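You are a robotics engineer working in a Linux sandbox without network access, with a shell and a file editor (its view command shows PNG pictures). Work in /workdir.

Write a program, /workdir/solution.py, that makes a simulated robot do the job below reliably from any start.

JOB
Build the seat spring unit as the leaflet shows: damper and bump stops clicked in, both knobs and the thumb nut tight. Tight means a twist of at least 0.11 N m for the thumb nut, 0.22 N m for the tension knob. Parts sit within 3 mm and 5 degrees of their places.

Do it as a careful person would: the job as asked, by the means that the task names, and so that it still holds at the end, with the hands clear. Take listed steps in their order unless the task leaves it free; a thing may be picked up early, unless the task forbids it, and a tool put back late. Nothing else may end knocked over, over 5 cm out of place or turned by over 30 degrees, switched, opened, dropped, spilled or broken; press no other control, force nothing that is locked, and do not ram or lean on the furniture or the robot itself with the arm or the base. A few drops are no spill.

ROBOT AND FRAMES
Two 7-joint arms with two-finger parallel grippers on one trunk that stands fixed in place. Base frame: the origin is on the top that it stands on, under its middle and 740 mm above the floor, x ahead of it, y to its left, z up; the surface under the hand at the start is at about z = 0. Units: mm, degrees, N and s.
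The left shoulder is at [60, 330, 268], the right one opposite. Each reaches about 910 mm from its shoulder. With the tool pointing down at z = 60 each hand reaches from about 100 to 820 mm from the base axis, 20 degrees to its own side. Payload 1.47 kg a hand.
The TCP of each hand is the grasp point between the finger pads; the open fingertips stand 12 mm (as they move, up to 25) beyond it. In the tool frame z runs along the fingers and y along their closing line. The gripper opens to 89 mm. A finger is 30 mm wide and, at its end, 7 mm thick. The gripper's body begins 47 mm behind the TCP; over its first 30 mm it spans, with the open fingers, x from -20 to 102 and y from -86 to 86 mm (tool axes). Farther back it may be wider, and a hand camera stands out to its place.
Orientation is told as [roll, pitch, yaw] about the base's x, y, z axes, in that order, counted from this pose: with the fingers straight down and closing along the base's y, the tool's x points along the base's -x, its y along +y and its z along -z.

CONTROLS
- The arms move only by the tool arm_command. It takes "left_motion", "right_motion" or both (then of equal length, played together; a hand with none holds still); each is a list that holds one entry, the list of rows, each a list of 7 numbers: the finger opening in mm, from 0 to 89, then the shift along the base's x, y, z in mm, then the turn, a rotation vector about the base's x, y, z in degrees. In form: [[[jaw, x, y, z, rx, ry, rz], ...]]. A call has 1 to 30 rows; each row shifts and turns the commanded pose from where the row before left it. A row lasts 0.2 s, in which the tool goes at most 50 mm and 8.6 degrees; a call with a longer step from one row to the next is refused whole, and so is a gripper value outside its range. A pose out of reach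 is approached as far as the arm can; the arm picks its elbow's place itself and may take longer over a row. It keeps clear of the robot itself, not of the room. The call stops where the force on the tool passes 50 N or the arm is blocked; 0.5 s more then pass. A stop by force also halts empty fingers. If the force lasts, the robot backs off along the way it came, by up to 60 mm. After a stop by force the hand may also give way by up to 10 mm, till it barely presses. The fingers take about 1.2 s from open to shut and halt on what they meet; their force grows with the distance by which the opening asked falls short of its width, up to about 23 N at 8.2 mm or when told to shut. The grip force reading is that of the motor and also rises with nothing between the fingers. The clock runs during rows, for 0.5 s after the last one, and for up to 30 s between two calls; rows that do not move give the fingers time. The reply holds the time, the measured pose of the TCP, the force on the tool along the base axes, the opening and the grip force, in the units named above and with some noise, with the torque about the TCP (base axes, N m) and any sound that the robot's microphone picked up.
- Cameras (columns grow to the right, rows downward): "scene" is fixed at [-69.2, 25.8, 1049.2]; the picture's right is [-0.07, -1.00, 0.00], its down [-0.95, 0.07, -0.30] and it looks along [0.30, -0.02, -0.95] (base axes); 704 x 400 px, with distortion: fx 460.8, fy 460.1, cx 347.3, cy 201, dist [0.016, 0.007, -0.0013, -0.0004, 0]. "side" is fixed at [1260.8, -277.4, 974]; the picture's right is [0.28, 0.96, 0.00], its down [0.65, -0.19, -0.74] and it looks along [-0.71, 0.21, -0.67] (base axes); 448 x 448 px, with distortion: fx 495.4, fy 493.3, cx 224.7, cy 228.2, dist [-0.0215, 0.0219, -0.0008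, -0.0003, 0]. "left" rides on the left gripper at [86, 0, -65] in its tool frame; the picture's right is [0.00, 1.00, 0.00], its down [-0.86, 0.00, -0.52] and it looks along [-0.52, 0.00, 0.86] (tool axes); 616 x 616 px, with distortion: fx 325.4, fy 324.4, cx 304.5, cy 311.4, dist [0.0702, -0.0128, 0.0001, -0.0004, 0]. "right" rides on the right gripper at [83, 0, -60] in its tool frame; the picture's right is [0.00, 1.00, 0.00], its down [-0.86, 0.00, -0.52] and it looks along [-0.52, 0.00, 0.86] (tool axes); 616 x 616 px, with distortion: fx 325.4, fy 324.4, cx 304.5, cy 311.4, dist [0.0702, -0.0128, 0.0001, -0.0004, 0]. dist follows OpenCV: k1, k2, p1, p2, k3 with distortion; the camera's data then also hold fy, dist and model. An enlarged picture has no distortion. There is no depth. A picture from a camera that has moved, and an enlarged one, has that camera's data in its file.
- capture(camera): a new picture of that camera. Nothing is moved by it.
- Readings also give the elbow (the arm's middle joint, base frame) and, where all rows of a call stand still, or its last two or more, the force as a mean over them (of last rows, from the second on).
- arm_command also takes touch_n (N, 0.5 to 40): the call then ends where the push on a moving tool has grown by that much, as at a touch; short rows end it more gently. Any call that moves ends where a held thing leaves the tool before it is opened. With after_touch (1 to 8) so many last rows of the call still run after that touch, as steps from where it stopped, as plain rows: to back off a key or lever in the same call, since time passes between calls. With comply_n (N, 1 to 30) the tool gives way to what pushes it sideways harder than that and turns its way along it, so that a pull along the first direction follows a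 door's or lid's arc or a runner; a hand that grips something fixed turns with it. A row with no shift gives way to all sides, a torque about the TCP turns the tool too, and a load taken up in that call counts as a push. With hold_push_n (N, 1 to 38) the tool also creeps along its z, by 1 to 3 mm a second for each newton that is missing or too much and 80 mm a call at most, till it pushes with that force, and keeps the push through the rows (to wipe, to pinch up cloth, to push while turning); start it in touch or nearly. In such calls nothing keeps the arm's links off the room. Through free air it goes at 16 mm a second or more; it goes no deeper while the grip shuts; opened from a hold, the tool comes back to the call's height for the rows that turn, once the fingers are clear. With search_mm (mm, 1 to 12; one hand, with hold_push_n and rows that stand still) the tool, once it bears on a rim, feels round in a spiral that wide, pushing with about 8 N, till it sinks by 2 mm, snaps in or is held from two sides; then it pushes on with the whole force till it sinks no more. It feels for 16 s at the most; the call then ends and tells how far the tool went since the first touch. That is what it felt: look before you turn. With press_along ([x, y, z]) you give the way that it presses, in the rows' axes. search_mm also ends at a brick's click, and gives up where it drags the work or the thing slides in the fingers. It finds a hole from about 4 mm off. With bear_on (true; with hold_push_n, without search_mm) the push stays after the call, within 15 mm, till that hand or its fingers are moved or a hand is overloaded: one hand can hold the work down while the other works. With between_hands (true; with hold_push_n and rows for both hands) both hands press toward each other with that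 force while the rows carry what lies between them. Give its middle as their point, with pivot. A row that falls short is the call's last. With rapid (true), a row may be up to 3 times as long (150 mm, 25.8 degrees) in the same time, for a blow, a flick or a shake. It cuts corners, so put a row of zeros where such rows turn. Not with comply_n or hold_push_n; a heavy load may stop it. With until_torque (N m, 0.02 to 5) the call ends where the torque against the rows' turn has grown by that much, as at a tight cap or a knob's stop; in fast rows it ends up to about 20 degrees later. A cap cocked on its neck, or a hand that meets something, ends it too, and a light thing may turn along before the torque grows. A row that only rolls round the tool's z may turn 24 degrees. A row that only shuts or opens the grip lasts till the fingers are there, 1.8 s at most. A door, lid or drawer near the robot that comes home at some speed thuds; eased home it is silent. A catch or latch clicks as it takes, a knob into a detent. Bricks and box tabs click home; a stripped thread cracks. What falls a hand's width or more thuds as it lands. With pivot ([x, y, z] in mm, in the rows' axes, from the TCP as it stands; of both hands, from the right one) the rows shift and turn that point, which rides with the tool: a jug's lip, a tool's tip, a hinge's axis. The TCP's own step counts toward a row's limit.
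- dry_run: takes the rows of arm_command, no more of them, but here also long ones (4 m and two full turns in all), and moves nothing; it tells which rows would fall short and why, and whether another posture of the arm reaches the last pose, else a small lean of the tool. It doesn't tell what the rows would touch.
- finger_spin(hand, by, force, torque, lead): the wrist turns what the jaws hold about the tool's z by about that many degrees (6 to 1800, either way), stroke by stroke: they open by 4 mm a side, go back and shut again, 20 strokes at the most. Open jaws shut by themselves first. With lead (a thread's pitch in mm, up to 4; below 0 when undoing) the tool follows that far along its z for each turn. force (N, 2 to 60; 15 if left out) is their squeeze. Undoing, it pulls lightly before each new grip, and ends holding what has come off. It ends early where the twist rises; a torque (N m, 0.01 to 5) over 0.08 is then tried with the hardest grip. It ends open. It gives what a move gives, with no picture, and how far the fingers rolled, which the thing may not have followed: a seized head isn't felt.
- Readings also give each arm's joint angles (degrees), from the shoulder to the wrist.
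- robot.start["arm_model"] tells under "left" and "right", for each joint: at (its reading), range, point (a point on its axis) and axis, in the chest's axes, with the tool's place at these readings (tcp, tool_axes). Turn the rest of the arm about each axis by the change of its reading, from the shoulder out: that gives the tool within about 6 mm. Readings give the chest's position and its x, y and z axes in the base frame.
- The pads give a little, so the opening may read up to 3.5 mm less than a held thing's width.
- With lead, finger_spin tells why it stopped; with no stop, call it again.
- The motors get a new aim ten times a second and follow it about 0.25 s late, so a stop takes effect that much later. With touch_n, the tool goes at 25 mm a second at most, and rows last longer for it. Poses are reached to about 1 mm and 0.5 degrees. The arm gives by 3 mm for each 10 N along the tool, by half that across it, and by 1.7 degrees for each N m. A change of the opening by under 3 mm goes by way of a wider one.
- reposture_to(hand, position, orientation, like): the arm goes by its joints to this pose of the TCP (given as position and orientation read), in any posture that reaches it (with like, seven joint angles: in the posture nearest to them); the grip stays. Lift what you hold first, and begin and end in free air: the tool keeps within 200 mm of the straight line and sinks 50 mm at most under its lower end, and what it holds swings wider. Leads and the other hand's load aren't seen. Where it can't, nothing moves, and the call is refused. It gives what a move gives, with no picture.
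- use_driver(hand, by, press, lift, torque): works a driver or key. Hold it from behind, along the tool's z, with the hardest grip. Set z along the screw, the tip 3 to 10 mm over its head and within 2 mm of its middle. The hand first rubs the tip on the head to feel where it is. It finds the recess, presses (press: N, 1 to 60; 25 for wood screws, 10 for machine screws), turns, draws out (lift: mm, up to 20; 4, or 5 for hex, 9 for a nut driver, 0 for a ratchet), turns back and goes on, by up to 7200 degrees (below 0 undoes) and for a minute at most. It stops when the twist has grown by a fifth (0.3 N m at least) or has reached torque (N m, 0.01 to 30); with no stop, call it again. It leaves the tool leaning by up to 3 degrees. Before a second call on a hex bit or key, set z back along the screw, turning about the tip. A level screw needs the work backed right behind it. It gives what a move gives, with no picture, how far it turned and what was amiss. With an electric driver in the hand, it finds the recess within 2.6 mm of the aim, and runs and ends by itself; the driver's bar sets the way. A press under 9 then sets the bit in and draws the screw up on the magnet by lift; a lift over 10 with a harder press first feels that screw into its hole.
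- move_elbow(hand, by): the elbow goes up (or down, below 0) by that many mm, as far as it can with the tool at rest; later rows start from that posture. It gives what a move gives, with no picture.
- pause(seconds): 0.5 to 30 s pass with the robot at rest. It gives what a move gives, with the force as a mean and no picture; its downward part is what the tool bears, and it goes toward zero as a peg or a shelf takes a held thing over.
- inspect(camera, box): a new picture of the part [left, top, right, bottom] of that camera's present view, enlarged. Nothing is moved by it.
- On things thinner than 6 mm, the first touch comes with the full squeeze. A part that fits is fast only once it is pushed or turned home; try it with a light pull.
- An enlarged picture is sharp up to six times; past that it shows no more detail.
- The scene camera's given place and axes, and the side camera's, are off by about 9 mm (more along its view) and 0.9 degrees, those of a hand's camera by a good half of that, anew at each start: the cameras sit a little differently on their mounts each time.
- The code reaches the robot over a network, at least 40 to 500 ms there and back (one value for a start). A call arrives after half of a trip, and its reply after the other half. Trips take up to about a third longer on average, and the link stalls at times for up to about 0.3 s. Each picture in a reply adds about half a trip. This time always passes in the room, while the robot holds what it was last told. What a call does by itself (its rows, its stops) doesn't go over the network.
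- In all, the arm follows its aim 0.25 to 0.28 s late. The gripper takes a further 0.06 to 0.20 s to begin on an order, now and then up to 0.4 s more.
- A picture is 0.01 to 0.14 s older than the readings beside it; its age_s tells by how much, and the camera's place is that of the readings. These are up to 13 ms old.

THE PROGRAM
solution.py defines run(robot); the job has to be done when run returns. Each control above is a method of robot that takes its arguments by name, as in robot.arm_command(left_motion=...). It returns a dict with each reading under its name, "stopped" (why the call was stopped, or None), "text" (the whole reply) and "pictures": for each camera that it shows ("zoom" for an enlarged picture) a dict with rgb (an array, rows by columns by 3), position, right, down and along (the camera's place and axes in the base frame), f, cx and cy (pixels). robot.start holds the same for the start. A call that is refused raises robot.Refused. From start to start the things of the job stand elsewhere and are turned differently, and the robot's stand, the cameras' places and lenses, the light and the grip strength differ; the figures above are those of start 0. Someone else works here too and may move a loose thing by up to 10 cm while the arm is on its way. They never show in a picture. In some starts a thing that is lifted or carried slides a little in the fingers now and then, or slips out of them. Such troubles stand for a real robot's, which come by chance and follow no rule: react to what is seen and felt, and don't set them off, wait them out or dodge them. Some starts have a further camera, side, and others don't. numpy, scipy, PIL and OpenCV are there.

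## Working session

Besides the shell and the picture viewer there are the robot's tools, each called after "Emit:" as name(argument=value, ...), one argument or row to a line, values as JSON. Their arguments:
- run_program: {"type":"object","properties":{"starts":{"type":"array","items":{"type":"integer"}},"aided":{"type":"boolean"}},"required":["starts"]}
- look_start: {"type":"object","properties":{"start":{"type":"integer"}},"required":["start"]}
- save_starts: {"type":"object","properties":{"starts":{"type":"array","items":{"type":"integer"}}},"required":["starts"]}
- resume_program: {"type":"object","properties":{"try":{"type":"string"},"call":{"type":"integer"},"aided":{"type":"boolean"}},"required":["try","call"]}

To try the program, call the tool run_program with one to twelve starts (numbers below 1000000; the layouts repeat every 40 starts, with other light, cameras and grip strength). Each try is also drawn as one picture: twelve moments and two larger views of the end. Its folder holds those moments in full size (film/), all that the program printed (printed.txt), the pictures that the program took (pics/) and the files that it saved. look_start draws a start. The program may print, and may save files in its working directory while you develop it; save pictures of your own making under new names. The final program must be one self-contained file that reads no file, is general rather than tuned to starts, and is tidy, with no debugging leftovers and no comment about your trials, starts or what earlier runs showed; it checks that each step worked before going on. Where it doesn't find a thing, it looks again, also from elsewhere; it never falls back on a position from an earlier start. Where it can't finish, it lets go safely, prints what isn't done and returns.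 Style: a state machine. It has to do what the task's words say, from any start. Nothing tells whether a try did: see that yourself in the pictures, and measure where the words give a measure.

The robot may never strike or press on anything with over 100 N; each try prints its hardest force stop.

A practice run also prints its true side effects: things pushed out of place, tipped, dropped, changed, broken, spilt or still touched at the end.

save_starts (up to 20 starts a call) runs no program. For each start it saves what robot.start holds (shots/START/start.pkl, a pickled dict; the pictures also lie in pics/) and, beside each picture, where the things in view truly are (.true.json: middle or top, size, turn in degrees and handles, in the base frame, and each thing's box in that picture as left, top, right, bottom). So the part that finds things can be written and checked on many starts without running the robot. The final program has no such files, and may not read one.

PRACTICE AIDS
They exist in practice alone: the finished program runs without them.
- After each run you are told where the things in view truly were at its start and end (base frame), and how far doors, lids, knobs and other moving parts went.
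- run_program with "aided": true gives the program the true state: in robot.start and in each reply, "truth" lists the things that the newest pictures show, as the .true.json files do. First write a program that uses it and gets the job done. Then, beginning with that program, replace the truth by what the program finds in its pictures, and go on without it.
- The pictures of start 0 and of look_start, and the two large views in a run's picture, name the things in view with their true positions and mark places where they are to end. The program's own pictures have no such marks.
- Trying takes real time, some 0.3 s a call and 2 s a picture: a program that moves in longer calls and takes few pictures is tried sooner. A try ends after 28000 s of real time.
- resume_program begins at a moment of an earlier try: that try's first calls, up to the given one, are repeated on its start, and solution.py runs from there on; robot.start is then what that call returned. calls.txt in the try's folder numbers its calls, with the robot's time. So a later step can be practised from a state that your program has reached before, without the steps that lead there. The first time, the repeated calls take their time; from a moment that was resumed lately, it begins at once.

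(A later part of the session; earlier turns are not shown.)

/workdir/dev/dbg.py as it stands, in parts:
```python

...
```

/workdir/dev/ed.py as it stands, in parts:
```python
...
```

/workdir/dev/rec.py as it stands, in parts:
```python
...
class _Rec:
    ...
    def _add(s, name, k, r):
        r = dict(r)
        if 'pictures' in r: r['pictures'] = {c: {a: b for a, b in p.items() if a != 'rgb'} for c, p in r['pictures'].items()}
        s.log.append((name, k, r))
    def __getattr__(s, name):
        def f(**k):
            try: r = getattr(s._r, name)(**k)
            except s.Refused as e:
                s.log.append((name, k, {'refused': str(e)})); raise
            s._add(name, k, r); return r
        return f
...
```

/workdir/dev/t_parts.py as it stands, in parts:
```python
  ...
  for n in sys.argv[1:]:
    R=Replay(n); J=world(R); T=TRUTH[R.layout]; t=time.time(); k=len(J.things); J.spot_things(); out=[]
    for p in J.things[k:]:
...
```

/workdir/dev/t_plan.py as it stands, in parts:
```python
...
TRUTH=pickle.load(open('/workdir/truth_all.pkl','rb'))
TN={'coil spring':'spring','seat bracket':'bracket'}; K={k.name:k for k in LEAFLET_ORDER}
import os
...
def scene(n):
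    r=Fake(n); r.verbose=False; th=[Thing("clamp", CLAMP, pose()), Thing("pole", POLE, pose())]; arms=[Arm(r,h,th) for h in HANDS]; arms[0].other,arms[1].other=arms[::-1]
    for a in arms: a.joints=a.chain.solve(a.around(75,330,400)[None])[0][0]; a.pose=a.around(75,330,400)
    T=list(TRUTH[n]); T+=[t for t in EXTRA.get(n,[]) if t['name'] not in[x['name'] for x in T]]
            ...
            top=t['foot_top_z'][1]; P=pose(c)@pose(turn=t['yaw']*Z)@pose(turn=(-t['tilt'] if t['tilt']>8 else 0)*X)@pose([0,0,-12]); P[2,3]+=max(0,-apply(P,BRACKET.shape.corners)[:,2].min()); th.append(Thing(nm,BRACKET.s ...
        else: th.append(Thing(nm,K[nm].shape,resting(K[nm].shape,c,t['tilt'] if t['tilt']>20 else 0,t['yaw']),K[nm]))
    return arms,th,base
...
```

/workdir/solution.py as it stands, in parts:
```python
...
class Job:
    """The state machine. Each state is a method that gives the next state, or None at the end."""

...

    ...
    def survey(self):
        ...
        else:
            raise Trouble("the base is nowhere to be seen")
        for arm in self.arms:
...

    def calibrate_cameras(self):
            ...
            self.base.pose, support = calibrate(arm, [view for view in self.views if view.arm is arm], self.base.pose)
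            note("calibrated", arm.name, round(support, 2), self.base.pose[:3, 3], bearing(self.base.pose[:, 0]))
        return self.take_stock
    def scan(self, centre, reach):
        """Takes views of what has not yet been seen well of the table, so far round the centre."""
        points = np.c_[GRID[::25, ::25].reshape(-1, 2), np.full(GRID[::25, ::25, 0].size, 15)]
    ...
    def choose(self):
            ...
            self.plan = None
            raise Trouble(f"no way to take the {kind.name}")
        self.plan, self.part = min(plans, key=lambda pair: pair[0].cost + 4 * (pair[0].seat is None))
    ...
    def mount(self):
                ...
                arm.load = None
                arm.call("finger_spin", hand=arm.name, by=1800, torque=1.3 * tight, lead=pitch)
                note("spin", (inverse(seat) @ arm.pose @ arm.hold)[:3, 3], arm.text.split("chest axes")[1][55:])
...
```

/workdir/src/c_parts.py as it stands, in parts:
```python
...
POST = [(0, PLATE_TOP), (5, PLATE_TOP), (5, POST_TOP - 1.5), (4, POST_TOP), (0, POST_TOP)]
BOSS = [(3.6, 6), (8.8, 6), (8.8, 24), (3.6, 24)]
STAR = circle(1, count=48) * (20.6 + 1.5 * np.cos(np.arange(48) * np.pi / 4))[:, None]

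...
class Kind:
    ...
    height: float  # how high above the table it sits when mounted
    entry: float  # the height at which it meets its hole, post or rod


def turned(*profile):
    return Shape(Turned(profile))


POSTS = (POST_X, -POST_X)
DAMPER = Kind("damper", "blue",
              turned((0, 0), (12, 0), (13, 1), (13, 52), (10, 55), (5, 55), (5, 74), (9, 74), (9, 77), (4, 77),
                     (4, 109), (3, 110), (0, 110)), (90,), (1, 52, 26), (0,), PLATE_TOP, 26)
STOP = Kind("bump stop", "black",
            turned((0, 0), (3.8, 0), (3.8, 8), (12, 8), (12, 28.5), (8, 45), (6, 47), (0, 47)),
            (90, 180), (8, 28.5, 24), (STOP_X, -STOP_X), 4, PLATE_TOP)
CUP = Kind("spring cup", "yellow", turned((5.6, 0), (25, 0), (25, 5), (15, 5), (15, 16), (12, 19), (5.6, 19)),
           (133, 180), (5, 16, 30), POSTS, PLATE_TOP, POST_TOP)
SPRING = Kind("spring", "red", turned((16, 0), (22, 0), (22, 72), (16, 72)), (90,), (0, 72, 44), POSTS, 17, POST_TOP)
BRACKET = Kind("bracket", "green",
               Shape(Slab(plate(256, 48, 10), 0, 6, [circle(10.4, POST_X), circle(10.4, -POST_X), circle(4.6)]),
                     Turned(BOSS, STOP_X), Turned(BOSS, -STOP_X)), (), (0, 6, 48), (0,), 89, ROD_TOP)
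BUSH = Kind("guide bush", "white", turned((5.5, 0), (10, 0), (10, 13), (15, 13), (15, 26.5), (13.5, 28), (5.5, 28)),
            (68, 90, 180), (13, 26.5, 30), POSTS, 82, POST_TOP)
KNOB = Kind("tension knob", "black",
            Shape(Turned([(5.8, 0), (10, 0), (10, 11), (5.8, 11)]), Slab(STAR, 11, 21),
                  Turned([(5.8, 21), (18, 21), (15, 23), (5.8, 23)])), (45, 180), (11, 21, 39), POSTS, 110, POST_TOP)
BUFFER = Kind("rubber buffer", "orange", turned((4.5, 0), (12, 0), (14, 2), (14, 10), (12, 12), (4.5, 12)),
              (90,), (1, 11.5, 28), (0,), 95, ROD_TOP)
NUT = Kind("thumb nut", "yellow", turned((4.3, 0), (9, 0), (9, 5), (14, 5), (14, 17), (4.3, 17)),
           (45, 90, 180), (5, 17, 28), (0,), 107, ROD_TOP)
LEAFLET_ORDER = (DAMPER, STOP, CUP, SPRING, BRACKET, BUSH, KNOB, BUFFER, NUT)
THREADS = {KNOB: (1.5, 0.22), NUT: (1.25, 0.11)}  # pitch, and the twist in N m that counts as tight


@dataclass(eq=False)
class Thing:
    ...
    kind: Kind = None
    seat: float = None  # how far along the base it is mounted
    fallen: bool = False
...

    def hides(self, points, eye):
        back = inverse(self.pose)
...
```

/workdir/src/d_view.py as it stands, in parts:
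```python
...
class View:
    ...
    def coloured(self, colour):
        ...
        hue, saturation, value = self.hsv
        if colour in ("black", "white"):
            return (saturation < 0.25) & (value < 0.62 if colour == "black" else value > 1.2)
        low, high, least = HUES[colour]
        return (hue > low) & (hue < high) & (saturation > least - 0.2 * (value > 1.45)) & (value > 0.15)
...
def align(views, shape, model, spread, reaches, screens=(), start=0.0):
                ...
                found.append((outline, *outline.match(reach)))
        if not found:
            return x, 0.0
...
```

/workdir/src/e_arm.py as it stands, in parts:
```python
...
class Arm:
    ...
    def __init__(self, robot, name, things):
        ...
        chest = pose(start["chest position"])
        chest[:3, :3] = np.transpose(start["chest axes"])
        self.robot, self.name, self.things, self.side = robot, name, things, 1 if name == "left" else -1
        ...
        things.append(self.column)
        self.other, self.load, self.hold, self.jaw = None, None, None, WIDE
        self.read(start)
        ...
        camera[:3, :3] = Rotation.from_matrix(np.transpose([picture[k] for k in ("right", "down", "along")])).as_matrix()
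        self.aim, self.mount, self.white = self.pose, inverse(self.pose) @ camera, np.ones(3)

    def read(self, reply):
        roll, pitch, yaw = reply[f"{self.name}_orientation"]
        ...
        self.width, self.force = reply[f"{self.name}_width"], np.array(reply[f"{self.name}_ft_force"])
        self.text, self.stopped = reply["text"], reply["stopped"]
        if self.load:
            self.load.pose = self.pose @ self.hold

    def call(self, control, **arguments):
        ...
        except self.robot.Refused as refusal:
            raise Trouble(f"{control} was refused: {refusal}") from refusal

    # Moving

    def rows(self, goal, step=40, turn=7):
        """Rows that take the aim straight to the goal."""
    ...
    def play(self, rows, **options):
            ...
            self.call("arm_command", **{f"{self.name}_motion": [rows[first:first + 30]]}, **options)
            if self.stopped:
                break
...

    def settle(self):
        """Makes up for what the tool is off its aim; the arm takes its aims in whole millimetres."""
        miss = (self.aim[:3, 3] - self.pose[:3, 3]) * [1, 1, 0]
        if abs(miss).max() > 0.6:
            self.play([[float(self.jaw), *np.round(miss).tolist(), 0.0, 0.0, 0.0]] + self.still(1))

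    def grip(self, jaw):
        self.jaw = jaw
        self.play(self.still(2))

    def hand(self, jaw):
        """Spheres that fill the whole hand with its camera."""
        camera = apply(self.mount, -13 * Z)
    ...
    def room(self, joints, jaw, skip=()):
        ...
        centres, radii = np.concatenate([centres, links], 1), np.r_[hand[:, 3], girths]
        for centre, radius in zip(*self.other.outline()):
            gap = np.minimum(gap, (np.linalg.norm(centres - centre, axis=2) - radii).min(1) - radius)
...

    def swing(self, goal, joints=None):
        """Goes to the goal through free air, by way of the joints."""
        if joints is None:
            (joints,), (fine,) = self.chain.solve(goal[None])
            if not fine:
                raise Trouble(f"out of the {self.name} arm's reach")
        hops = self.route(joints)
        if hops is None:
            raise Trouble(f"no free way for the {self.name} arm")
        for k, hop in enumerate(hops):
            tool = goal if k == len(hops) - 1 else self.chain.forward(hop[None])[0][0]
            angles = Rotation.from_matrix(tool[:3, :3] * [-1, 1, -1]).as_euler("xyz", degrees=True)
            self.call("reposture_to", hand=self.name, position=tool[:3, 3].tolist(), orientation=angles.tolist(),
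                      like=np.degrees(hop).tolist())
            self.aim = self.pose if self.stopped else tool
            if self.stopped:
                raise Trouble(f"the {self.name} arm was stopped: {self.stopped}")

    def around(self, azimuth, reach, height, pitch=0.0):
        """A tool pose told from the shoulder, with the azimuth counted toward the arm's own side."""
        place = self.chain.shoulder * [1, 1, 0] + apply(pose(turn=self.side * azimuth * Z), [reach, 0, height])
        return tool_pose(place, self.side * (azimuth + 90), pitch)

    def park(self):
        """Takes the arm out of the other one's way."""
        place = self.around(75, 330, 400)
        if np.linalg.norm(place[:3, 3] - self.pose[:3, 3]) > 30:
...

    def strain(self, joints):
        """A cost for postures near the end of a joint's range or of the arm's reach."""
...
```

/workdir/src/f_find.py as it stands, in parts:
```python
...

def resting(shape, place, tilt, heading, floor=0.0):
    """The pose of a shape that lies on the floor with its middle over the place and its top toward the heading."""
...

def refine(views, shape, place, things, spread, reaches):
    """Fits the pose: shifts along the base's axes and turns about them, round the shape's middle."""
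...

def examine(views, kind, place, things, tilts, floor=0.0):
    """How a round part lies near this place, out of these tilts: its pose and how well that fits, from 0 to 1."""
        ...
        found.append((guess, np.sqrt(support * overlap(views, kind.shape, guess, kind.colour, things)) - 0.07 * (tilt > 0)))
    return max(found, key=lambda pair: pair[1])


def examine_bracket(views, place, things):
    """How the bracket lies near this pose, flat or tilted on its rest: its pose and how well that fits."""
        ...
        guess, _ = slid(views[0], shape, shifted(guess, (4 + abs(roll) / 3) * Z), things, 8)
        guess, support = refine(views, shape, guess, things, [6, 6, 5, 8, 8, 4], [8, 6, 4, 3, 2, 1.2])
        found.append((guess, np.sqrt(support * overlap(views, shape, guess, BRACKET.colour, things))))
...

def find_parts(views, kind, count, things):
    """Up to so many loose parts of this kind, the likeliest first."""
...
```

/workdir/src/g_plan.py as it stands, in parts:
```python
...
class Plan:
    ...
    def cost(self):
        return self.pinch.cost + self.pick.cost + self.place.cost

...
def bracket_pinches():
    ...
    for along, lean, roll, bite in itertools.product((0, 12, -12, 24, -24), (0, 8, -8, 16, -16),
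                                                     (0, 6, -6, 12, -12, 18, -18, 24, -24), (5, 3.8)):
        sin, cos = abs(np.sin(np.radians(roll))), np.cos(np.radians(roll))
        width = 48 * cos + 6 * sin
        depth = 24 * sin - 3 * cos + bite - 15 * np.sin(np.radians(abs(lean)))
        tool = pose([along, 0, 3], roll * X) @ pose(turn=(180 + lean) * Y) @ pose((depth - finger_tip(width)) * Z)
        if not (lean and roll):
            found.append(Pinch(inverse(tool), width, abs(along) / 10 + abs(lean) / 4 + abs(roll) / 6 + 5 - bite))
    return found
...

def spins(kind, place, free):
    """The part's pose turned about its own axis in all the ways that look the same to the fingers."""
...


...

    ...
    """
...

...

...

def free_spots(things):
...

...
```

View /workdir/pics/m.png

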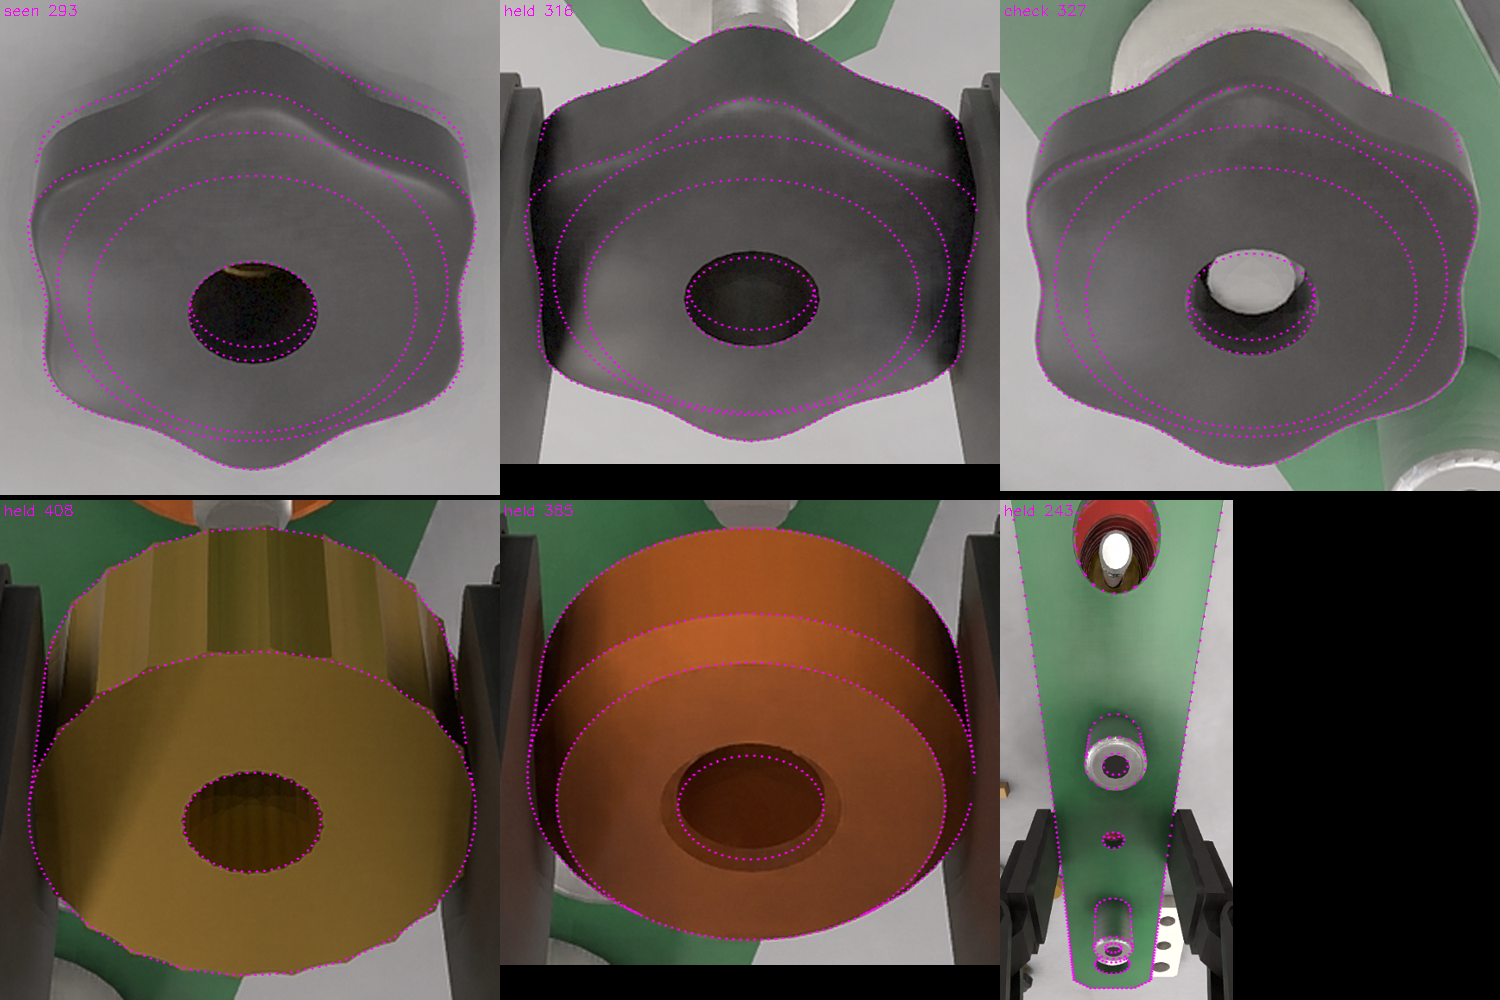

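```bash
cd /workdir; export OMP_NUM_THREADS=1; python - <<'E'
import sys; sys.path.insert(0,'dev')
from ed import *
P='c_parts'
sub(P,"BOSS = [(3.6, 6), (8.8, 6), (8.8, 24), (3.6, 24)]","BOSS = [(3.6, 5), (8.8, 5), (8.8, 24), (3.6, 24)]")
sub(P,"(20.6 + 1.5 *","(20.8 + 1.6 *")
cut(P,'DAMPER = Kind','LEAFLET_ORDER','''DAMPER = Kind("damper", "blue",
              turned((0, 0), (12, 0), (13, 1.3), (13, 52), (10, 55), (5, 55), (5, 74), (9, 74), (9, 77), (4, 77),
                     (4, 108), (3, 110), (0, 110)), (90,), (1, 52, 26), (0,), PLATE_TOP, 26)
STOP = Kind("bump stop", "black",
            turned((0, 0), (2.8, 0), (4, 1.6), (4, 8.5), (12, 8.5), (12, 28.5), (8, 45), (5, 47), (0, 47)),
            (90, 180), (8.5, 28.5, 24), (STOP_X, -STOP_X), 3.5, PLATE_TOP)
CUP = Kind("spring cup", "yellow", turned((5.7, 0), (25, 0), (25, 5), (15, 5), (15, 16), (12, 19), (5.7, 19)),
           (133, 180), (5, 16, 30), POSTS, PLATE_TOP, POST_TOP)
SPRING = Kind("spring", "red", turned((16, 0), (21.7, 0), (21.7, 72), (16, 72)),
              (90,), (0, 72, 44), POSTS, 17, POST_TOP)
BRACKET = Kind("bracket", "green",
               Shape(Slab(plate(256, 48, 10), 0, 5, [circle(10.4, POST_X), circle(10.4, -POST_X), circle(4.6)]),
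                     Turned(BOSS, STOP_X), Turned(BOSS, -STOP_X)), (), (0, 5, 48), (0,), 89, ROD_TOP)
BUSH = Kind("guide bush", "white",
            turned((5.8, 0), (8.7, 0), (9.9, 1.8), (9.9, 14), (15, 14), (15, 27), (14, 28), (5.8, 28)),
            (68, 90, 180), (14, 27, 30), POSTS, 80, POST_TOP)
KNOB = Kind("tension knob", "black",
            Shape(Turned([(5.8, 0), (10, 0), (10, 12), (5.8, 12)]), Slab(STAR, 12, 21.7),
                  Turned([(6, 21.7), (6.3, 21.7), (6, 23)])), (45, 180), (12, 22, 39), POSTS, 108, POST_TOP)
BUFFER = Kind("rubber buffer", "orange",
              turned((4.6, 1), (5.6, 0), (12, 0), (14, 2), (14, 10), (12, 12), (5.6, 12), (4.6, 11)),
              (90,), (1, 11.5, 28), (0,), 94, ROD_TOP)
NUT = Kind("thumb nut", "yellow", turned((4.4, 0), (9, 0), (9, 5), (14.1, 5), (14.1, 17), (4.4, 17)),
           (45, 90, 180), (5, 17, 28), (0,), 106, ROD_TOP)
''')
sub(P,"THREADS = {KNOB: (1.5, 0.22), NUT: (1.25, 0.11)}  # pitch, and the twist in N m that counts as tight",
'''CLICKING = (DAMPER, STOP)
THREADS = {KNOB: (1.5, 0.22, 9.5), NUT: (1.25, 0.11, 7.5)}  # pitch, twist in N m that counts as tight, length''')
sub(P,'''    entry: float  # the height at which it meets its hole, post or rod
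''','''    entry: float  # the height at which it meets its hole, post or rod

    @property
    def core(self):
        """The middle of that piece of it which has its colour."""
        return 27 * Z if self.colour == "blue" else self.shape.middle
''')
cut(P,'    seat: float = None','    def hides','''    seat: float = None  # how far along the base it sits, once it is on its post or in its hole
    home: bool = False  # whether it is all the way there, and fast if it has to be
    sure: bool = False  # whether it is known well enough how it lies

    @property
    def middle(self):
        return apply(self.pose, self.shape.middle)

    @property
    def tilt(self):
        return angle_between(self.pose[:3, 2], Z)

''')
V='d_view'
cut(V,'        if colour in ("black", "white"):','        low, high, least','''        if colour == "white":
            return (saturation < 0.25) & (value > 1.2)
        if colour == "black":
            plate_shows = ~self.free([thing for thing in self.arm.things if thing.shape is BASE]) & self.past_hand
            plate_value = np.median(value[plate_shows]) if plate_shows.any() else 0
            return (saturation < 0.25) & (value < np.where(plate_shows, 0.7 * plate_value, 0.62))
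''')
A='e_arm'
sub(A,'''        self.aim, self.mount, self.white = self.pose, inverse(self.pose) @ camera, np.ones(3)
''','''        self.aim, self.mount, self.white = self.pose, inverse(self.pose) @ camera, np.ones(3)
        self.parked, self.keep_out = False, self.outline()
''')
sub(A,'''        self.text, self.stopped = reply["text"], reply["stopped"]
''','''        self.text, self.stopped = reply["text"], reply["stopped"]
        self.sounds += str(reply.get("heard", ""))
''')
sub(A,"self.other, self.load, self.hold, self.jaw = None, None, None, WIDE","self.other, self.load, self.hold, self.jaw, self.sounds = None, None, None, WIDE, \"\"")
sub(A,'''            raise Trouble(f"{control} was refused: {refusal}") from refusal
''','''            raise Trouble(f"{control} was refused: {refusal}") from refusal
        if self.load and self.width < self.jaw + 8:
            self.load = None
            raise Trouble("the part slipped out of the fingers")
''')
cut(A,'    def settle','    def grip','''    def settle(self):
        """Makes up for what the tool, or its load, is off its aim; the arm takes its aims in whole millimetres."""
        point = self.hold[:3, 3] if self.load else np.zeros(3)
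        miss = (apply(self.aim, point) - apply(self.pose, point)) * [1, 1, 0]
        if abs(miss).max() > 0.6:
            self.play([[float(self.jaw), *np.round(miss).tolist(), 0.0, 0.0, 0.0]] + self.still(1))

    def lift(self, by, step=40, **options):
        """Goes straight up, or down; tells whether it got there without a stop."""
        return self.glide(shifted(self.aim, (self.pose[2, 3] + by - self.aim[2, 3]) * Z), step, **options)

''')
sub(A,'''        self.jaw = jaw
        self.play(self.still(2))
''','''        if jaw != self.jaw:
            self.jaw = jaw
            self.play(self.still(2))
''')
sub(A,"zip(*self.other.outline())","zip(*self.other.keep_out)")
cut(A,'    def swing','    def around','''    def swing(self, goal, joints=None):
        """Goes to the goal through free air, once the other arm is out of the way."""
        self.other.park()
        self.travel(goal, joints)

    def travel(self, goal, joints=None):
        if joints is None:
            (joints,), (fine,) = self.chain.solve(goal[None])
            if not fine:
                raise Trouble(f"out of the {self.name} arm's reach")
        hops = self.route(joints)
        if hops is None:
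            raise Trouble(f"no free way for the {self.name} arm")
        self.parked = False
        for k, hop in enumerate(hops):
            tool = goal if k == len(hops) - 1 else self.chain.forward(hop[None])[0][0]
            angles = Rotation.from_matrix(tool[:3, :3] * [-1, 1, -1]).as_euler("xyz", degrees=True)
            self.call("reposture_to", hand=self.name, position=tool[:3, 3].tolist(), orientation=angles.tolist(),
                      like=np.degrees(hop).tolist())
            self.aim = self.pose if self.stopped else tool
            if self.stopped:
                raise Trouble(f"the {self.name} arm was stopped: {self.stopped}")

''')
cut(A,'        place = self.around(75','    def strain','''        if not self.parked:
            self.travel(self.around(75, 330, 400))
            self.parked, self.keep_out = True, self.outline()

''')
F='f_find'
cut(F,'def resting','def refine','''def resting(kind, place, tilt, heading, floor=0.0):
    """The pose of a part that lies on the floor with its core over the place and its top toward the heading."""
    turn = pose(turn=heading * Z) @ pose(turn=tilt * Y)
    lowest = min(apply(turn, hull)[:, 2].min() for hull in kind.shape.hulls)
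    return shifted(turn, np.r_[place[:2] - apply(turn, kind.core)[:2], floor - lowest])


''')
cut(F,'def examine(','def examine_bracket','''def judged(views, kind, place, things, spread, reaches=(4, 3, 2, 1.2, 0.8)):
    """A part's fitted pose, and how well its edges and its colour bear that out, from 0 to 1."""
    place, support = refine(views, kind.shape, place, things, spread, reaches)
    return place, np.sqrt(support * overlap(views, kind.shape, place, kind.colour, things))


def floors_at(place, things):
    """The heights on which a part near this place may lie."""
    flat = [thing for thing in things if thing.shape in (BASE, RACK, REST)]
    return [0] + [top for top in (PLATE_TOP, RACK.high[2])
                  if clearance(flat, np.array([[[*place[:2], top - 2]]]), np.zeros(1))[0] < 3.9]


def examine(views, kind, place, things, anyhow):
    """How a round part lies near this place, upright on the table or anyhow: its pose and how well that fits."""
    views = showing(views, np.r_[place[:2], min(0.8 * kind.shape.high[2], 40) + max(floors_at(place, things))], things)
    if not views:
        return None, 0.0
    tries = []
    for floor, tilt in itertools.product(floors_at(place, things), (0, *kind.tilts)) if anyhow else [(0, 0)]:
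        for heading in range(0, 360, 20) if tilt % 180 else (0, 20, 40) if kind is KNOB else (0,):
            guess, contrast = slid(views[0], kind.shape, resting(kind, place, tilt, heading, floor), things, 14)
            tries.append((contrast + overlap(views, kind.shape, guess, kind.colour, things) + (tilt == 0), tilt, guess))
    found = []
    for _, tilt, guess in sorted(tries, key=lambda entry: -entry[0])[:8]:
        guess, score = judged(views, kind, guess, things, [4, 4, 0, 0, 0, 10 * (tilt % 180 > 0 or kind is KNOB)])
        found.append((guess, score - 0.05 * (tilt > 0)))
        if anyhow and len(views) > 1:
            guess, score = judged(views, kind, guess, things, [4, 4, 6, 10, 10, 10], (7, 5, 4, 3, 2, 1.2, 0.8))
            found.append((guess, score - 0.1))
    return max(found, key=lambda pair: pair[1])


''')
cut(F,'        guess, support = refine(views, shape, guess, things, [6','    return max(found','''        found.append(judged(views, BRACKET, guess, things, [6, 6, 5, 8, 8, 4], (8, 6, 4, 3, 2, 1.2)))
''')
cut(F,'def find_parts',None,'''def find_parts(views, kind, count, things, blanks, least):
    """Up to so many loose parts of this kind that score no less than the least, none of them at the blank places."""
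    alike = dict(white=(BASE, RACK), yellow=(REST,), orange=(REST,)).get(kind.colour, ())
    screens = [thing for thing in things if thing.shape in alike or thing.shape not in (BASE, RACK, REST)]
    yaws, found = np.arange(0, 180, 5) if kind is BRACKET else (0,), []
    for _, *x in spots(views, kind.shape, kind.colour, screens, yaws, 2 if kind is BRACKET else 7):
        if any(np.linalg.norm(blank[:2] - x[:2]) < 15 for blank in blanks):
            continue
        if kind is BRACKET:
            place, score = examine_bracket(views, level(x), things)
        elif kind is DAMPER or len(floors_at(x, things)) > 1 or not off_table(views, x, things):
            place, score = examine(views, kind, np.array(x), things, False)
            if 0.12 < score < 0.6 and sum(known > 0.6 for known, _ in found) < count:
                place, score = examine(views, kind, np.array(x), things, True)
        else:
            continue
        if score > least:
            part = Thing(kind.name, kind.shape, place, kind)
            part.sure = score > 0.55 and part.tilt < 3 and abs(place[2, 3]) < 2
            part.score = score
            found.append((score, part))
    parts = []
    for _, part in sorted(found, key=lambda pair: -pair[0]):
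        if all(np.linalg.norm(part.middle - other.middle) > 1.5 * kind.shape.high[1] for other in parts):
            parts.append(part)
    return parts[:count]


def find_hold(view, kind, hold, things):
    """How the part really sits in the fingers, given how it was taken; and how well that is borne out."""
    pivot = apply(hold, (kind.band[1] - 6) * Z)

    def model(x, _=None):
        return view.tool @ pose(pivot + x[:3], x[3:]) @ shifted(hold, -pivot)

    spread, down = [2, 0.7, 2, 1, 3, 1], -view.tool[2, :3] * [1, 0, 1]
    x, support = align([view], kind.shape, model, spread, [3, 2, 1.2, 0.8, 0.5], things)
    for slide, turn in itertools.product((0, 5, 11, 18), (0, 12, -12, 25, -25)) if support < 0.6 else ():
        x, support = max((x, support), align([view], kind.shape, model, [4, 0.7, 4, 1, 8, 1], [6, 4, 3, 2, 1.2, 0.8, 0.5],
                                             things, np.r_[slide * down, turn * Y]), key=lambda pair: pair[1])
    sight = unit(pivot - view.arm.mount[:3, 3])  # the picture tells little about the place along this line
    x[:3] -= np.clip(x[0] / sight[0], -1, 1) * sight
    return inverse(view.tool) @ model(x), support
''')
G='g_plan'
sub(G,"width = 48 * cos + 6 * sin","width = 48 * cos + 5 * sin")
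sub(G,"depth = 24 * sin - 3 * cos + bite","depth = 24 * sin - 2.5 * cos + bite")
sub(G,"tool = pose([along, 0, 3], roll * X)","tool = pose([along, 0, 2.5], roll * X)")
sub(G,"(5, 3.8)):","(7, 4.2)):")
sub(G,"abs(roll) / 6 + 5 - bite))","abs(roll) / 6 + (7 - bite) / 4))")
cut(G,'def spins','def station','''def spins(kind, place, free):
    """The part's pose turned about its own axis in all the ways that look the same to the fingers."""
    step = 180 if kind is BRACKET else 60 if kind is KNOB and not free else 15
    if step == 15 and np.linalg.norm(place[2, :2]) > 0.1:
        place = place @ pose(turn=bearing(place[2]) * Z)
    ends = [place] + [place @ pose(kind.shape.high[2] * Z, 180 * Y)] * (kind in (SPRING, BUFFER) and not free)
    return np.array([end @ pose(turn=angle * Z) for end in ends for angle in range(0, 360, step)])


''')
cut(G,'def pick_station','def plan_mounting','''def assembly(things):
    return [thing for thing in things if thing.shape is BASE or thing.seat is not None]


def pick_station(arm, part, pinch, places=None):
    places = spins(part.kind, part.pose, False) if places is None else places
    if part.seat is not None:
        rise = max(POST_TOP + 12 - part.pose[2, 3], 45)
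        return station(arm, part, pinch, places, rise, beside=assembly(arm.things))
    beside = [thing for thing in arm.things if thing.shape is {DAMPER: RACK, BRACKET: REST}.get(part.kind)]
    return station(arm, part, pinch, places, max(100 - apply(part.pose, part.shape.corners)[:, 2].max(), 80), beside=beside)


def seat_station(arm, part, pinch, base, seat):
    kind = part.kind
    return station(arm, part, pinch, spins(kind, base.pose @ pose([seat, 0, kind.height]), True),
                   POST_TOP + 12 - kind.height, DROPS.get(kind, (0,)), assembly(arm.things))


''')
sub(G,"def station(arm, part, pinch, places, clear_height,","def station(arm, part, pinch, places, rise,")
sub(G,"The hand hovers with the part's frame at the clear height. It may","The hand hovers higher by the rise. It may")
sub(G,"opening, rise, best = pinch.width + GAP, clear_height - places[0, 2, 3], None","opening, best = pinch.width + GAP, None")
cut(G,'def plan_mounting','def free_spots','''def plan_mounting(arms, part, base, seats):
    """The best way to take the part straight to one of the seats, or None."""
    best = None
    for pinch, arm in itertools.product(pinches(part.kind), arms):
        limit = best.cost if best else np.inf
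        if pinch.cost + 0.8 >= limit:
            break
        pick = pick_station(arm, part, pinch)
        for seat in seats if pick and pinch.cost + pick.cost + 0.4 < limit else ():
            place = seat_station(arm, part, pinch, base, seat)
            if place and (not best or Plan(arm, pinch, pick, place, seat).cost < best.cost):
                best = Plan(arm, pinch, pick, place, seat)
    return best


def plan_regrip(arms, part):
    """The best way to take hold again of a part that is on its post or in its hole, or None."""
    best = None
    for pinch, arm in itertools.product(pinches(part.kind), arms):
        if best and pinch.cost + 0.8 >= best.cost:
            break
        if part.kind not in THREADS or np.linalg.norm(pinch.hold[:2, 2:]) < 0.01:
            pick = pick_station(arm, part, pinch)
            if pick and (not best or Plan(arm, pinch, pick, pick, part.seat).cost < best.cost):
                best = Plan(arm, pinch, pick, pick, part.seat)
    return best


''')
sub(G,"return self.pinch.cost + self.pick.cost + self.place.cost","return self.pinch.cost + self.pick.cost + self.place.cost + 0.3 * self.arm.parked")
s=open('/workdir/src/g_plan.py').read()
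s=s.replace("seat_station(arm, part, upright, base, seat, things)","seat_station(arm, part, upright, base, seat)").replace("pick_station(arm, part, pinch, things)","pick_station(arm, part, pinch)").replace("resting(kind.shape, spots","resting(kind, spots").replace("places, 100 + places[0, 2, 3])","places, 100)").replace("plan_mounting(arms, part, base, seats, things)","plan_mounting(arms, part, base, seats)")
open('/workdir/src/g_plan.py','w').write(s)
E
cat > src/h_job.py <<'E'


# ---------------------------------------------------------------- the job

class Job:
    """The state machine. Each state is a method that gives the next state, or None at the end."""

    def __init__(self, robot):
        self.things = [Thing("clamp", CLAMP, pose()), Thing("pole", POLE, pose())]
        self.arms = [Arm(robot, name, self.things) for name in HANDS]
        self.arms[0].other, self.arms[1].other = self.arms[::-1]
        self.base = self.part = self.plan = self.goal = None
        self.views, self.blanks, self.attempts = [], [], 0

    def run(self):
        state = self.survey
        while state:
            try:
                state = state()
            except Trouble as trouble:
                note("TROUBLE", state.__name__, str(trouble)[:150])
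                print(f"{state.__name__}: {trouble}")
                self.attempts += 1
                state = self.recover if self.base and self.attempts < 14 else self.finish

    # What is known

    def parts(self, kind):
        return [thing for thing in self.things if thing.kind is kind]

    def open_seats(self, kind):
        return [seat for seat in kind.seats if not any(part.home and part.seat == seat for part in self.parts(kind))]

    def others(self, thing):
        return [other for other in self.things if other is not thing]

    def height_over_seat(self):
        return self.part.pose[2, 3] - self.goal[2, 3]

    def best_viewpoint(self, point, distance):
        """The arm that sees the point best from about this far, and its pose and posture for that; or None."""
        found = [(arm, *viewpoint) for arm in self.arms for viewpoint in [arm.viewpoint(point, distance)] if viewpoint]
        return min(found, key=lambda entry: entry[3] + entry[0].parked)[:3] if found else None

    def close_up(self, arm, part, margin=40):
        return arm.look() if part.kind is BRACKET else arm.look(part.middle, 2 * part.shape.radius + margin)

    # States: getting to know the table

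    def survey(self):
        for arm in self.arms:
            arm.lift(max(0, 380 - arm.pose[2, 3]))
        for azimuths in ((-45, -10), (25, 60)):
            for arm, azimuth in itertools.product(self.arms, azimuths):
                arm.swing(arm.around(azimuth, 470, 390, 15))
                self.views.append(arm.look())
            place = find_base(self.views)
            if place is not None:
                break
        else:
            raise Trouble("the base is nowhere to be seen")
        for arm in self.arms:
            place, _ = calibrate(arm, [view for view in self.views if view.arm is arm], place)
        self.base = Thing("base", BASE, place)
        self.things += [self.base, Thing("leaflet", LEAFLET, find_leaflet(self.views, place))]
        return self.calibrate_cameras

    def calibrate_cameras(self):
        for arm in self.arms[::-1]:
            for yaw, along in zip((45, 135, 225, 315), 2 * POSTS):
                point = apply(self.base.pose, [along, 0, 30])
                viewpoint = arm.viewpoint(point, 290, bearing(self.base.pose[:, 0]) + yaw)
                if viewpoint:
                    arm.swing(*viewpoint[:2])
                    self.views.append(arm.look())
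            self.base.pose, support = calibrate(arm, [view for view in self.views if view.arm is arm], self.base.pose)
            note("calibrated", arm.name, round(support, 2), self.base.pose[:3, 3], bearing(self.base.pose[:, 0]))
        return self.take_stock

    def take_stock(self):
        """Looks round, first where a part was last known to be, until all the parts are found."""
        passes = [(self.part.middle, 140, 0.4), (self.part.middle, 320, 0.35)] if self.part else []
        for centre, reach, least in passes + [(self.base.middle, 480, 0.35), (self.base.middle, 750, 0.15)]:
            self.scan(centre, reach)
            self.spot_things(least)
            missing = [kind.name for kind in LEAFLET_ORDER if len(self.parts(kind)) < len(kind.seats)]
            note("missing", missing, len(self.views))
            if not missing:
                return self.choose
        print("not found:", ", ".join(missing))
        return self.choose

    def scan(self, centre, reach):
        """Takes views of what has not yet been seen well of the table, so far round the centre."""
        points = np.c_[GRID[::25, ::25].reshape(-1, 2), np.full(GRID[::25, ::25, 0].size, 30)]
        points = points[(np.linalg.norm((points - centre)[:, :2], axis=1) < reach) & (points[:, 0] > 20)]
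        points = points[clearance(self.things, points[:, None], np.zeros(1)) > 10]
        while True:
            for view in self.views:
                points = points[~(view.sees(points, self.things) & (view.worth(points) > 0.5))]
            points = points[np.array([not off_table(self.views, point, self.things) for point in points], bool)]
            if not len(points):
                return
            near = np.linalg.norm(points - points[:, None], axis=2) < 200
            group = points[near[near.sum(1).argmax()]]
            aim = min(group, key=lambda point: np.linalg.norm(point - group.mean(0)))
            points = points[np.linalg.norm(points - aim, axis=1) > 110]
            viewpoint = self.best_viewpoint(aim, 360)
            if viewpoint:
                arm, tool, joints = viewpoint
                arm.swing(tool, joints)
                self.views.append(arm.look())

    def spot_things(self, least):
        for item in (("rack", RACK, "white"), BRACKET, ("rest", REST, "wood"),
                     SPRING, CUP, DAMPER, BUFFER, KNOB, STOP, NUT, BUSH):
            found = []
            if isinstance(item, Kind):
                count = len(item.seats) - len(self.parts(item))
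                blanks = [place for kind, place in self.blanks if kind is item]
                found = find_parts(self.views, item, count, self.things, blanks, least) if count else []
            elif all(thing.name != item[0] for thing in self.things):
                found = [thing for thing in [find_furniture(self.views, *item, self.things)] if thing]
            for thing in found:
                thing.sure &= self.part is None
                note("found" if self.part is None else "again", thing.name, thing.middle, round(thing.tilt), round(getattr(thing, "score", 0), 2))
            self.things += found

    def look_over(self):
        """Finds out how a part lies, from two sides."""
        part = self.part
        core = apply(part.pose, part.kind.core)
        viewpoint = self.best_viewpoint(core, 300 if part.kind is BRACKET else 250)
        if not viewpoint:
            self.blanks.append((part.kind, core))
            return self.search
        arm, tool, joints = viewpoint
        arm.grip(WIDE)
        arm.swing(tool, joints)
        views = [self.close_up(arm, part, 90)]
        viewpoint = arm.viewpoint(core, 250, bearing(-tool[:, 0]) + 120)
        if viewpoint:
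            arm.swing(*viewpoint[:2])
            views.append(self.close_up(arm, part, 90))
        if part.kind is BRACKET:
            place, score = examine_bracket(views, part.pose, self.others(part))
        else:
            place, score = examine(views, part.kind, core, self.others(part), True)
        if score < 0.4:
            note("look_over failed", score)
            self.blanks.append((part.kind, core))
            return self.search
        note("look_over", part.name, apply(place, part.shape.middle), round(angle_between(place[:3, 2], Z)), round(bearing(place[:3, 2])), score)
        part.pose, part.sure = place, True
        return self.choose

    def search(self):
        """Forgets where the part was, and all the old views."""
        self.things[:] = self.others(self.part)
        self.views = []
        self.attempts += 1
        for arm in self.arms:
            arm.grip(WIDE)
        return self.take_stock if self.attempts < 14 else self.finish

    # States: one part

    def choose(self):
        """Picks the next part in the leaflet's order, and the way to handle it."""
        kind = next((kind for kind in LEAFLET_ORDER if self.open_seats(kind)), None)
        parts = [part for part in self.parts(kind) if not part.home] if kind else []
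        self.attempts += 1
        if not parts or self.attempts > 14:
            return self.finish
        begun = [part for part in parts if part.seat is not None]
        doubtful = [part for part in parts if not part.sure]
        if begun:
            plans = [(plan_regrip(self.arms, begun[0]), begun[0])]
        elif doubtful:
            self.part = doubtful[0]
            return self.look_over
        else:
            plans = [(make_plan(self.arms, part, self.base, self.open_seats(kind), self.things), part) for part in parts]
        plans = [pair for pair in plans if pair[0]]
        if not plans:
            print(f"no way to take the {kind.name}")
            return self.finish
        self.plan, self.part = min(plans, key=lambda pair: pair[0].cost + 4 * (pair[0].seat is None))
        self.part.pose = self.plan.pick.tool @ self.plan.pinch.hold
        note("plan", kind.name, self.plan.arm.name, self.plan.seat, round(self.plan.cost, 1), "lean", round(angle_between(self.plan.pinch.hold[:3, 2], -Z)), "drop", self.plan.place.drop)
        return self.approach

    def approach(self):
        """Hovers over the part and makes sure that it is still there."""
        plan, part, arm = self.plan, self.part, self.plan.arm
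        arm.grip(plan.pinch.width + GAP)
        hover = shifted(plan.pick.tool, plan.pick.rise * Z)
        arm.swing(hover, plan.pick.joints)
        if part.seat is not None:
            return self.pick
        view, things = self.close_up(arm, part), self.others(part)
        spread = [3, 3, 3, 4, 4, 2] if part.kind is BRACKET else [4, 4, 0, 0, 0, 10 * (part.tilt > 10 or part.kind is KNOB)]
        place, score = judged([view], part.kind, slid(view, part.shape, part.pose, things, 10)[0], things, spread)
        note("seen", place[:3, 3], place[:3, 3] - part.pose[:3, 3], round(angle_between(place[:3, 2], Z)), round(score, 2))
        if score < 0.5:
            part.sure = False
            return self.search
        part.pose = place
        plan.pick = pick_station(arm, part, plan.pinch, place[None])
        return self.pick if plan.pick else self.choose

    def pick(self):
        plan, part, arm = self.plan, self.part, self.plan.arm
        arm.glide(shifted(plan.pick.tool, min(plan.pick.rise, 55) * Z))
        if not arm.glide(plan.pick.tool, touch_n=6) and arm.pose[2, 3] > plan.pick.tool[2, 3] + 2:
            raise Trouble(f"the fingers met something on the way to the {part.name}")
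        arm.settle()
        if part.seat is not None and part.kind in THREADS:
            return self.tighten
        arm.grip(0)
        note("gripped", arm.width, arm.force)
        if abs(arm.width - plan.pinch.width + 1) > 3.5:
            raise Trouble(f"the fingers did not close on the {part.name} as they should")
        miss = apply(inverse(arm.pose), plan.pick.tool[:3, 3])
        arm.load, arm.hold, arm.sounds = part, shifted(plan.pinch.hold, miss * [1, 0, 1]), ""
        part.pose = arm.pose @ arm.hold
        if part.seat is not None:
            return self.insert
        if not arm.lift(plan.pick.rise):
            raise Trouble(f"the {part.name} is stuck")
        return self.carry

    def carry(self):
        """Takes the part to just above its place, and measures there how it sits in the fingers."""
        plan, part, arm = self.plan, self.part, self.plan.arm
        arm.swing(shifted(plan.place.tool, plan.place.rise * Z), plan.place.joints)
        self.goal = plan.place.tool @ plan.pinch.hold
        view = self.close_up(arm, part, 40)
        hold, support = find_hold(view, part.kind, arm.hold, [])
        note("held", (hold - arm.hold)[:3, 3], turn_between(arm.hold, hold), round(support, 2), arm.width)
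        if support > 0.4:
            arm.hold, part.pose = hold, arm.pose @ hold
        return self.set_down if plan.seat is None else self.line_up

    def set_down(self):
        arm = self.plan.arm
        arm.glide(shifted(self.goal, 12 * Z) @ inverse(arm.hold))
        arm.lift(-13, 2, touch_n=3)
        self.part.pose = shifted(arm.pose @ arm.hold, -self.height_over_seat() * Z)
        self.let_go()
        return self.choose

    def let_go(self):
        plan, arm = self.plan, self.plan.arm
        arm.load = None
        arm.grip(plan.pinch.width + GAP)
        arm.lift(plan.place.tool[2, 3] + plan.place.rise - arm.pose[2, 3])

    def line_up(self):
        """Brings the part to just above its hole, post or rod."""
        plan, part, arm = self.plan, self.part, self.plan.arm
        place, support = refine([arm.look()], BASE, self.base.pose, self.others(self.base), [2, 2, 0, 0, 0, 0.3], [3, 2, 1.2, 0.8])
        note("base", place[:3, 3] - self.base.pose[:3, 3], turn_between(self.base.pose, place)[2].round(2), round(support, 2))
        if support > 0.45:
            self.goal = place @ inverse(self.base.pose) @ self.goal
        if not arm.glide(shifted(self.goal, (part.kind.entry + 6 - self.goal[2, 3]) * Z) @ inverse(arm.hold)):
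            raise Trouble(f"the {part.name} met something")
        arm.settle()
        note("over", (part.pose - self.goal)[:3, 3], turn_between(self.goal, part.pose))
        return self.insert

    def lower(self, end):
        """Lowers the part till it is so high over its seat or gets no further; tells whether it got there."""
        arm = self.plan.arm
        for _ in range(5):
            before = self.height_over_seat()
            arm.lift(end - before - 1, 3 if before - end < 45 else 40, touch_n=9)
            note("down", (part_ := self.part.pose - self.goal)[:3, 3], arm.force, bool(arm.stopped), arm.sounds)
            if self.height_over_seat() < end + 1:
                return True
            if before - self.height_over_seat() < 0.7:
                break
        return False

    def insert(self):
        """Lowers the part into or over its counterpart, feeling for the way in where it bears on the rim."""
        plan, part, arm = self.plan, self.part, self.plan.arm
        kind = part.kind
        end = THREADS[kind][2] if kind in THREADS else plan.place.drop
        if not self.lower(end) and "snap" not in arm.sounds and not (kind in CLICKING and part.pose[2, 3] < kind.entry - 4):
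            if self.height_over_seat() > end + 2.5:
                arm.play(arm.still(2), hold_push_n=10, search_mm=4, press_along=[0, 0, -1])
                arm.aim = arm.pose
                note("searched", (part.pose - self.goal)[:3, 3], arm.force, arm.stopped, arm.sounds)
                self.lower(end)
        if part.pose[2, 3] > kind.entry - 2.5:
            raise Trouble(f"the {part.name} does not go in")
        return self.click if kind in CLICKING else self.release

    def click(self):
        """Pushes the part home; where no click is heard, a light pull tells whether it is fast."""
        arm = self.plan.arm
        for force in (18, 28):
            if "snap" not in arm.sounds:
                arm.lift(-self.height_over_seat() - 0.4 * force, 2, touch_n=force)
                note("pushed", (self.part.pose - self.goal)[:3, 3], arm.force, bool(arm.stopped), arm.sounds)
        if "snap" not in arm.sounds and arm.lift(5, 1, touch_n=4):
            raise Trouble(f"the {self.part.name} has not clicked in")
        return self.release

    def release(self):
        self.let_go()
        self.part.seat = self.plan.seat
        self.part.pose = shifted(self.goal, THREADS[self.part.kind][2] * Z) if self.part.kind in THREADS else self.goal
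        return self.check

    def check(self):
        """Looks whether the part sits where it should."""
        part, arm = self.part, self.plan.arm
        kind, things = part.kind, self.others(part)
        view = self.close_up(arm, part)
        spread = [0.5, 0.5, 4, 0, 0, 10 if kind is KNOB else 0.5 * (kind is BRACKET)]
        place, support = refine([view], part.shape, part.pose, things, spread, [5, 3, 2, 1.2, 0.8])
        note("check", place[:3, 3] - part.pose[:3, 3], round(support, 2))
        if support < 0.4:
            part.seat = None
            return self.search
        if kind in THREADS:
            part.pose = shifted(place, (part.pose - place)[:3, 3] * [1, 1, 0])
        if kind not in THREADS or part.home:
            part.home = place[2, 3] - kind.height < 2
            if part.home:
                self.attempts = 0
            else:
                part.pose = shifted(part.pose, (place - part.pose)[2, 3] * Z)
        return self.choose

    def tighten(self):
        """Screws the knob or the nut down until the twist shows that it is tight."""
        plan, part, arm = self.plan, self.part, self.plan.arm
        pitch, tight, _ = THREADS[part.kind]
        start = arm.pose[2, 3]
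        for _ in range(6):
            arm.call("finger_spin", hand=arm.name, by=1800, torque=tight + 0.13, lead=pitch)
            note("spin", (arm.pose - plan.pick.tool)[:3, 3], arm.text.split("chest axes")[1][55:].replace("\n", " | "))
            if "stopped:" in arm.text:
                break
        part.home = "rose to the torque" in arm.text
        part.pose = shifted(part.pose, (arm.pose[2, 3] - start) * Z)
        arm.aim, arm.jaw = arm.pose, arm.width
        self.let_go()
        part.pose = part.pose @ pose(turn=bearing((inverse(part.pose) @ arm.pose @ plan.pinch.hold)[:, 0]) * Z)
        return self.check

    # States: when something went wrong, and at the end

    def recover(self):
        """Backs the hand out; goes on with the part if it is still in the fingers, or else looks for it."""
        if not self.plan:
            return self.search
        plan, arm = self.plan, self.plan.arm
        arm.aim = arm.pose
        if not arm.load:
            arm.grip(min(max(arm.width, plan.pinch.width) + GAP, WIDE))
        if not arm.parked:
            hover = plan.place.tool[2, 3] + plan.place.rise if arm.load else 150
            arm.lift(max(hover - arm.pose[2, 3], 0))
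        return self.carry if arm.load else self.search

    def finish(self):
        for arm in self.arms:
            try:
                arm.park()
            except Trouble as trouble:
                print(trouble)
        for kind in LEAFLET_ORDER:
            if self.open_seats(kind):
                print(f"not done: {len(self.open_seats(kind))} x {kind.name}")


def run(robot):
    Job(robot).run()
E
python - <<'E'
s=open('/workdir/dev/rec.py').read()
s=s.replace("        r = dict(r)\n","        r = dict(r, real=_tm.time(), cpu=_tm.process_time())\n").replace("            try: r = getattr","            k0 = _tm.time()\n            try: r = getattr").replace("s._add(name, k, r); return r","s._add(name, k, r); s.log[-1][2]['took'] = _tm.time() - k0\n            if len(s.log) % 40 == 0: _pk.dump(s.log, open('log.pkl', 'wb'))\n            return r")
open('/workdir/dev/rec.py','w').write(s)
s=open('/workdir/dev/t_plan.py').read()
s=s.replace("resting(K[nm].shape,c,","resting(K[nm],c,").replace("a.pose=a.around(75,330,400)","a.pose=a.around(75,330,400); a.keep_out=a.outline()")
open('/workdir/dev/t_plan.py','w').write(s)
s=open('/workdir/dev/t_parts.py').read().replace("J.spot_things()","J.spot_things(.35)"); open('/workdir/dev/t_parts.py','w').write(s)
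E
dev/build.sh dev/dbg.py; (python dev/t_plan.py 24 8 13 & python dev/t_parts.py 010_start13 008_start30; wait)
```

```text
24  13s
8  9s
13  12s
010_start13 16 rack 0.00 d0 | bracket 0.79 d0 | rest 0.00 d-1 | spring 0.88 d1 | spring 0.86 d0 | cup 0.94 d1 | cup 0.92 d1 | damper 0.60 d2 | buffer 0.76 d1 | knob 0.78 d1 | knob 0.71 d1 | stop 0.81 d1 | stop 0.70 d0 | nut 0.70 d0 | bush 0.89 d0 | bush 0.85 d1 25s
008_start30 16 rack 0.00 d-1 | bracket 0.83 d1 | rest 0.00 d-1 | spring 0.74 d1 | spring 0.72 d3 | cup 0.77 d0 | cup 0.74 d1 | damper 0.69 d1 | buffer 0.72 d1 | knob 0.67 d1 | knob 0.62 d2 | stop 0.67 d1 | stop 0.64 d1 | nut 0.66 d1 | bush 0.78 d0 | bush 0.71 d1 18s
```

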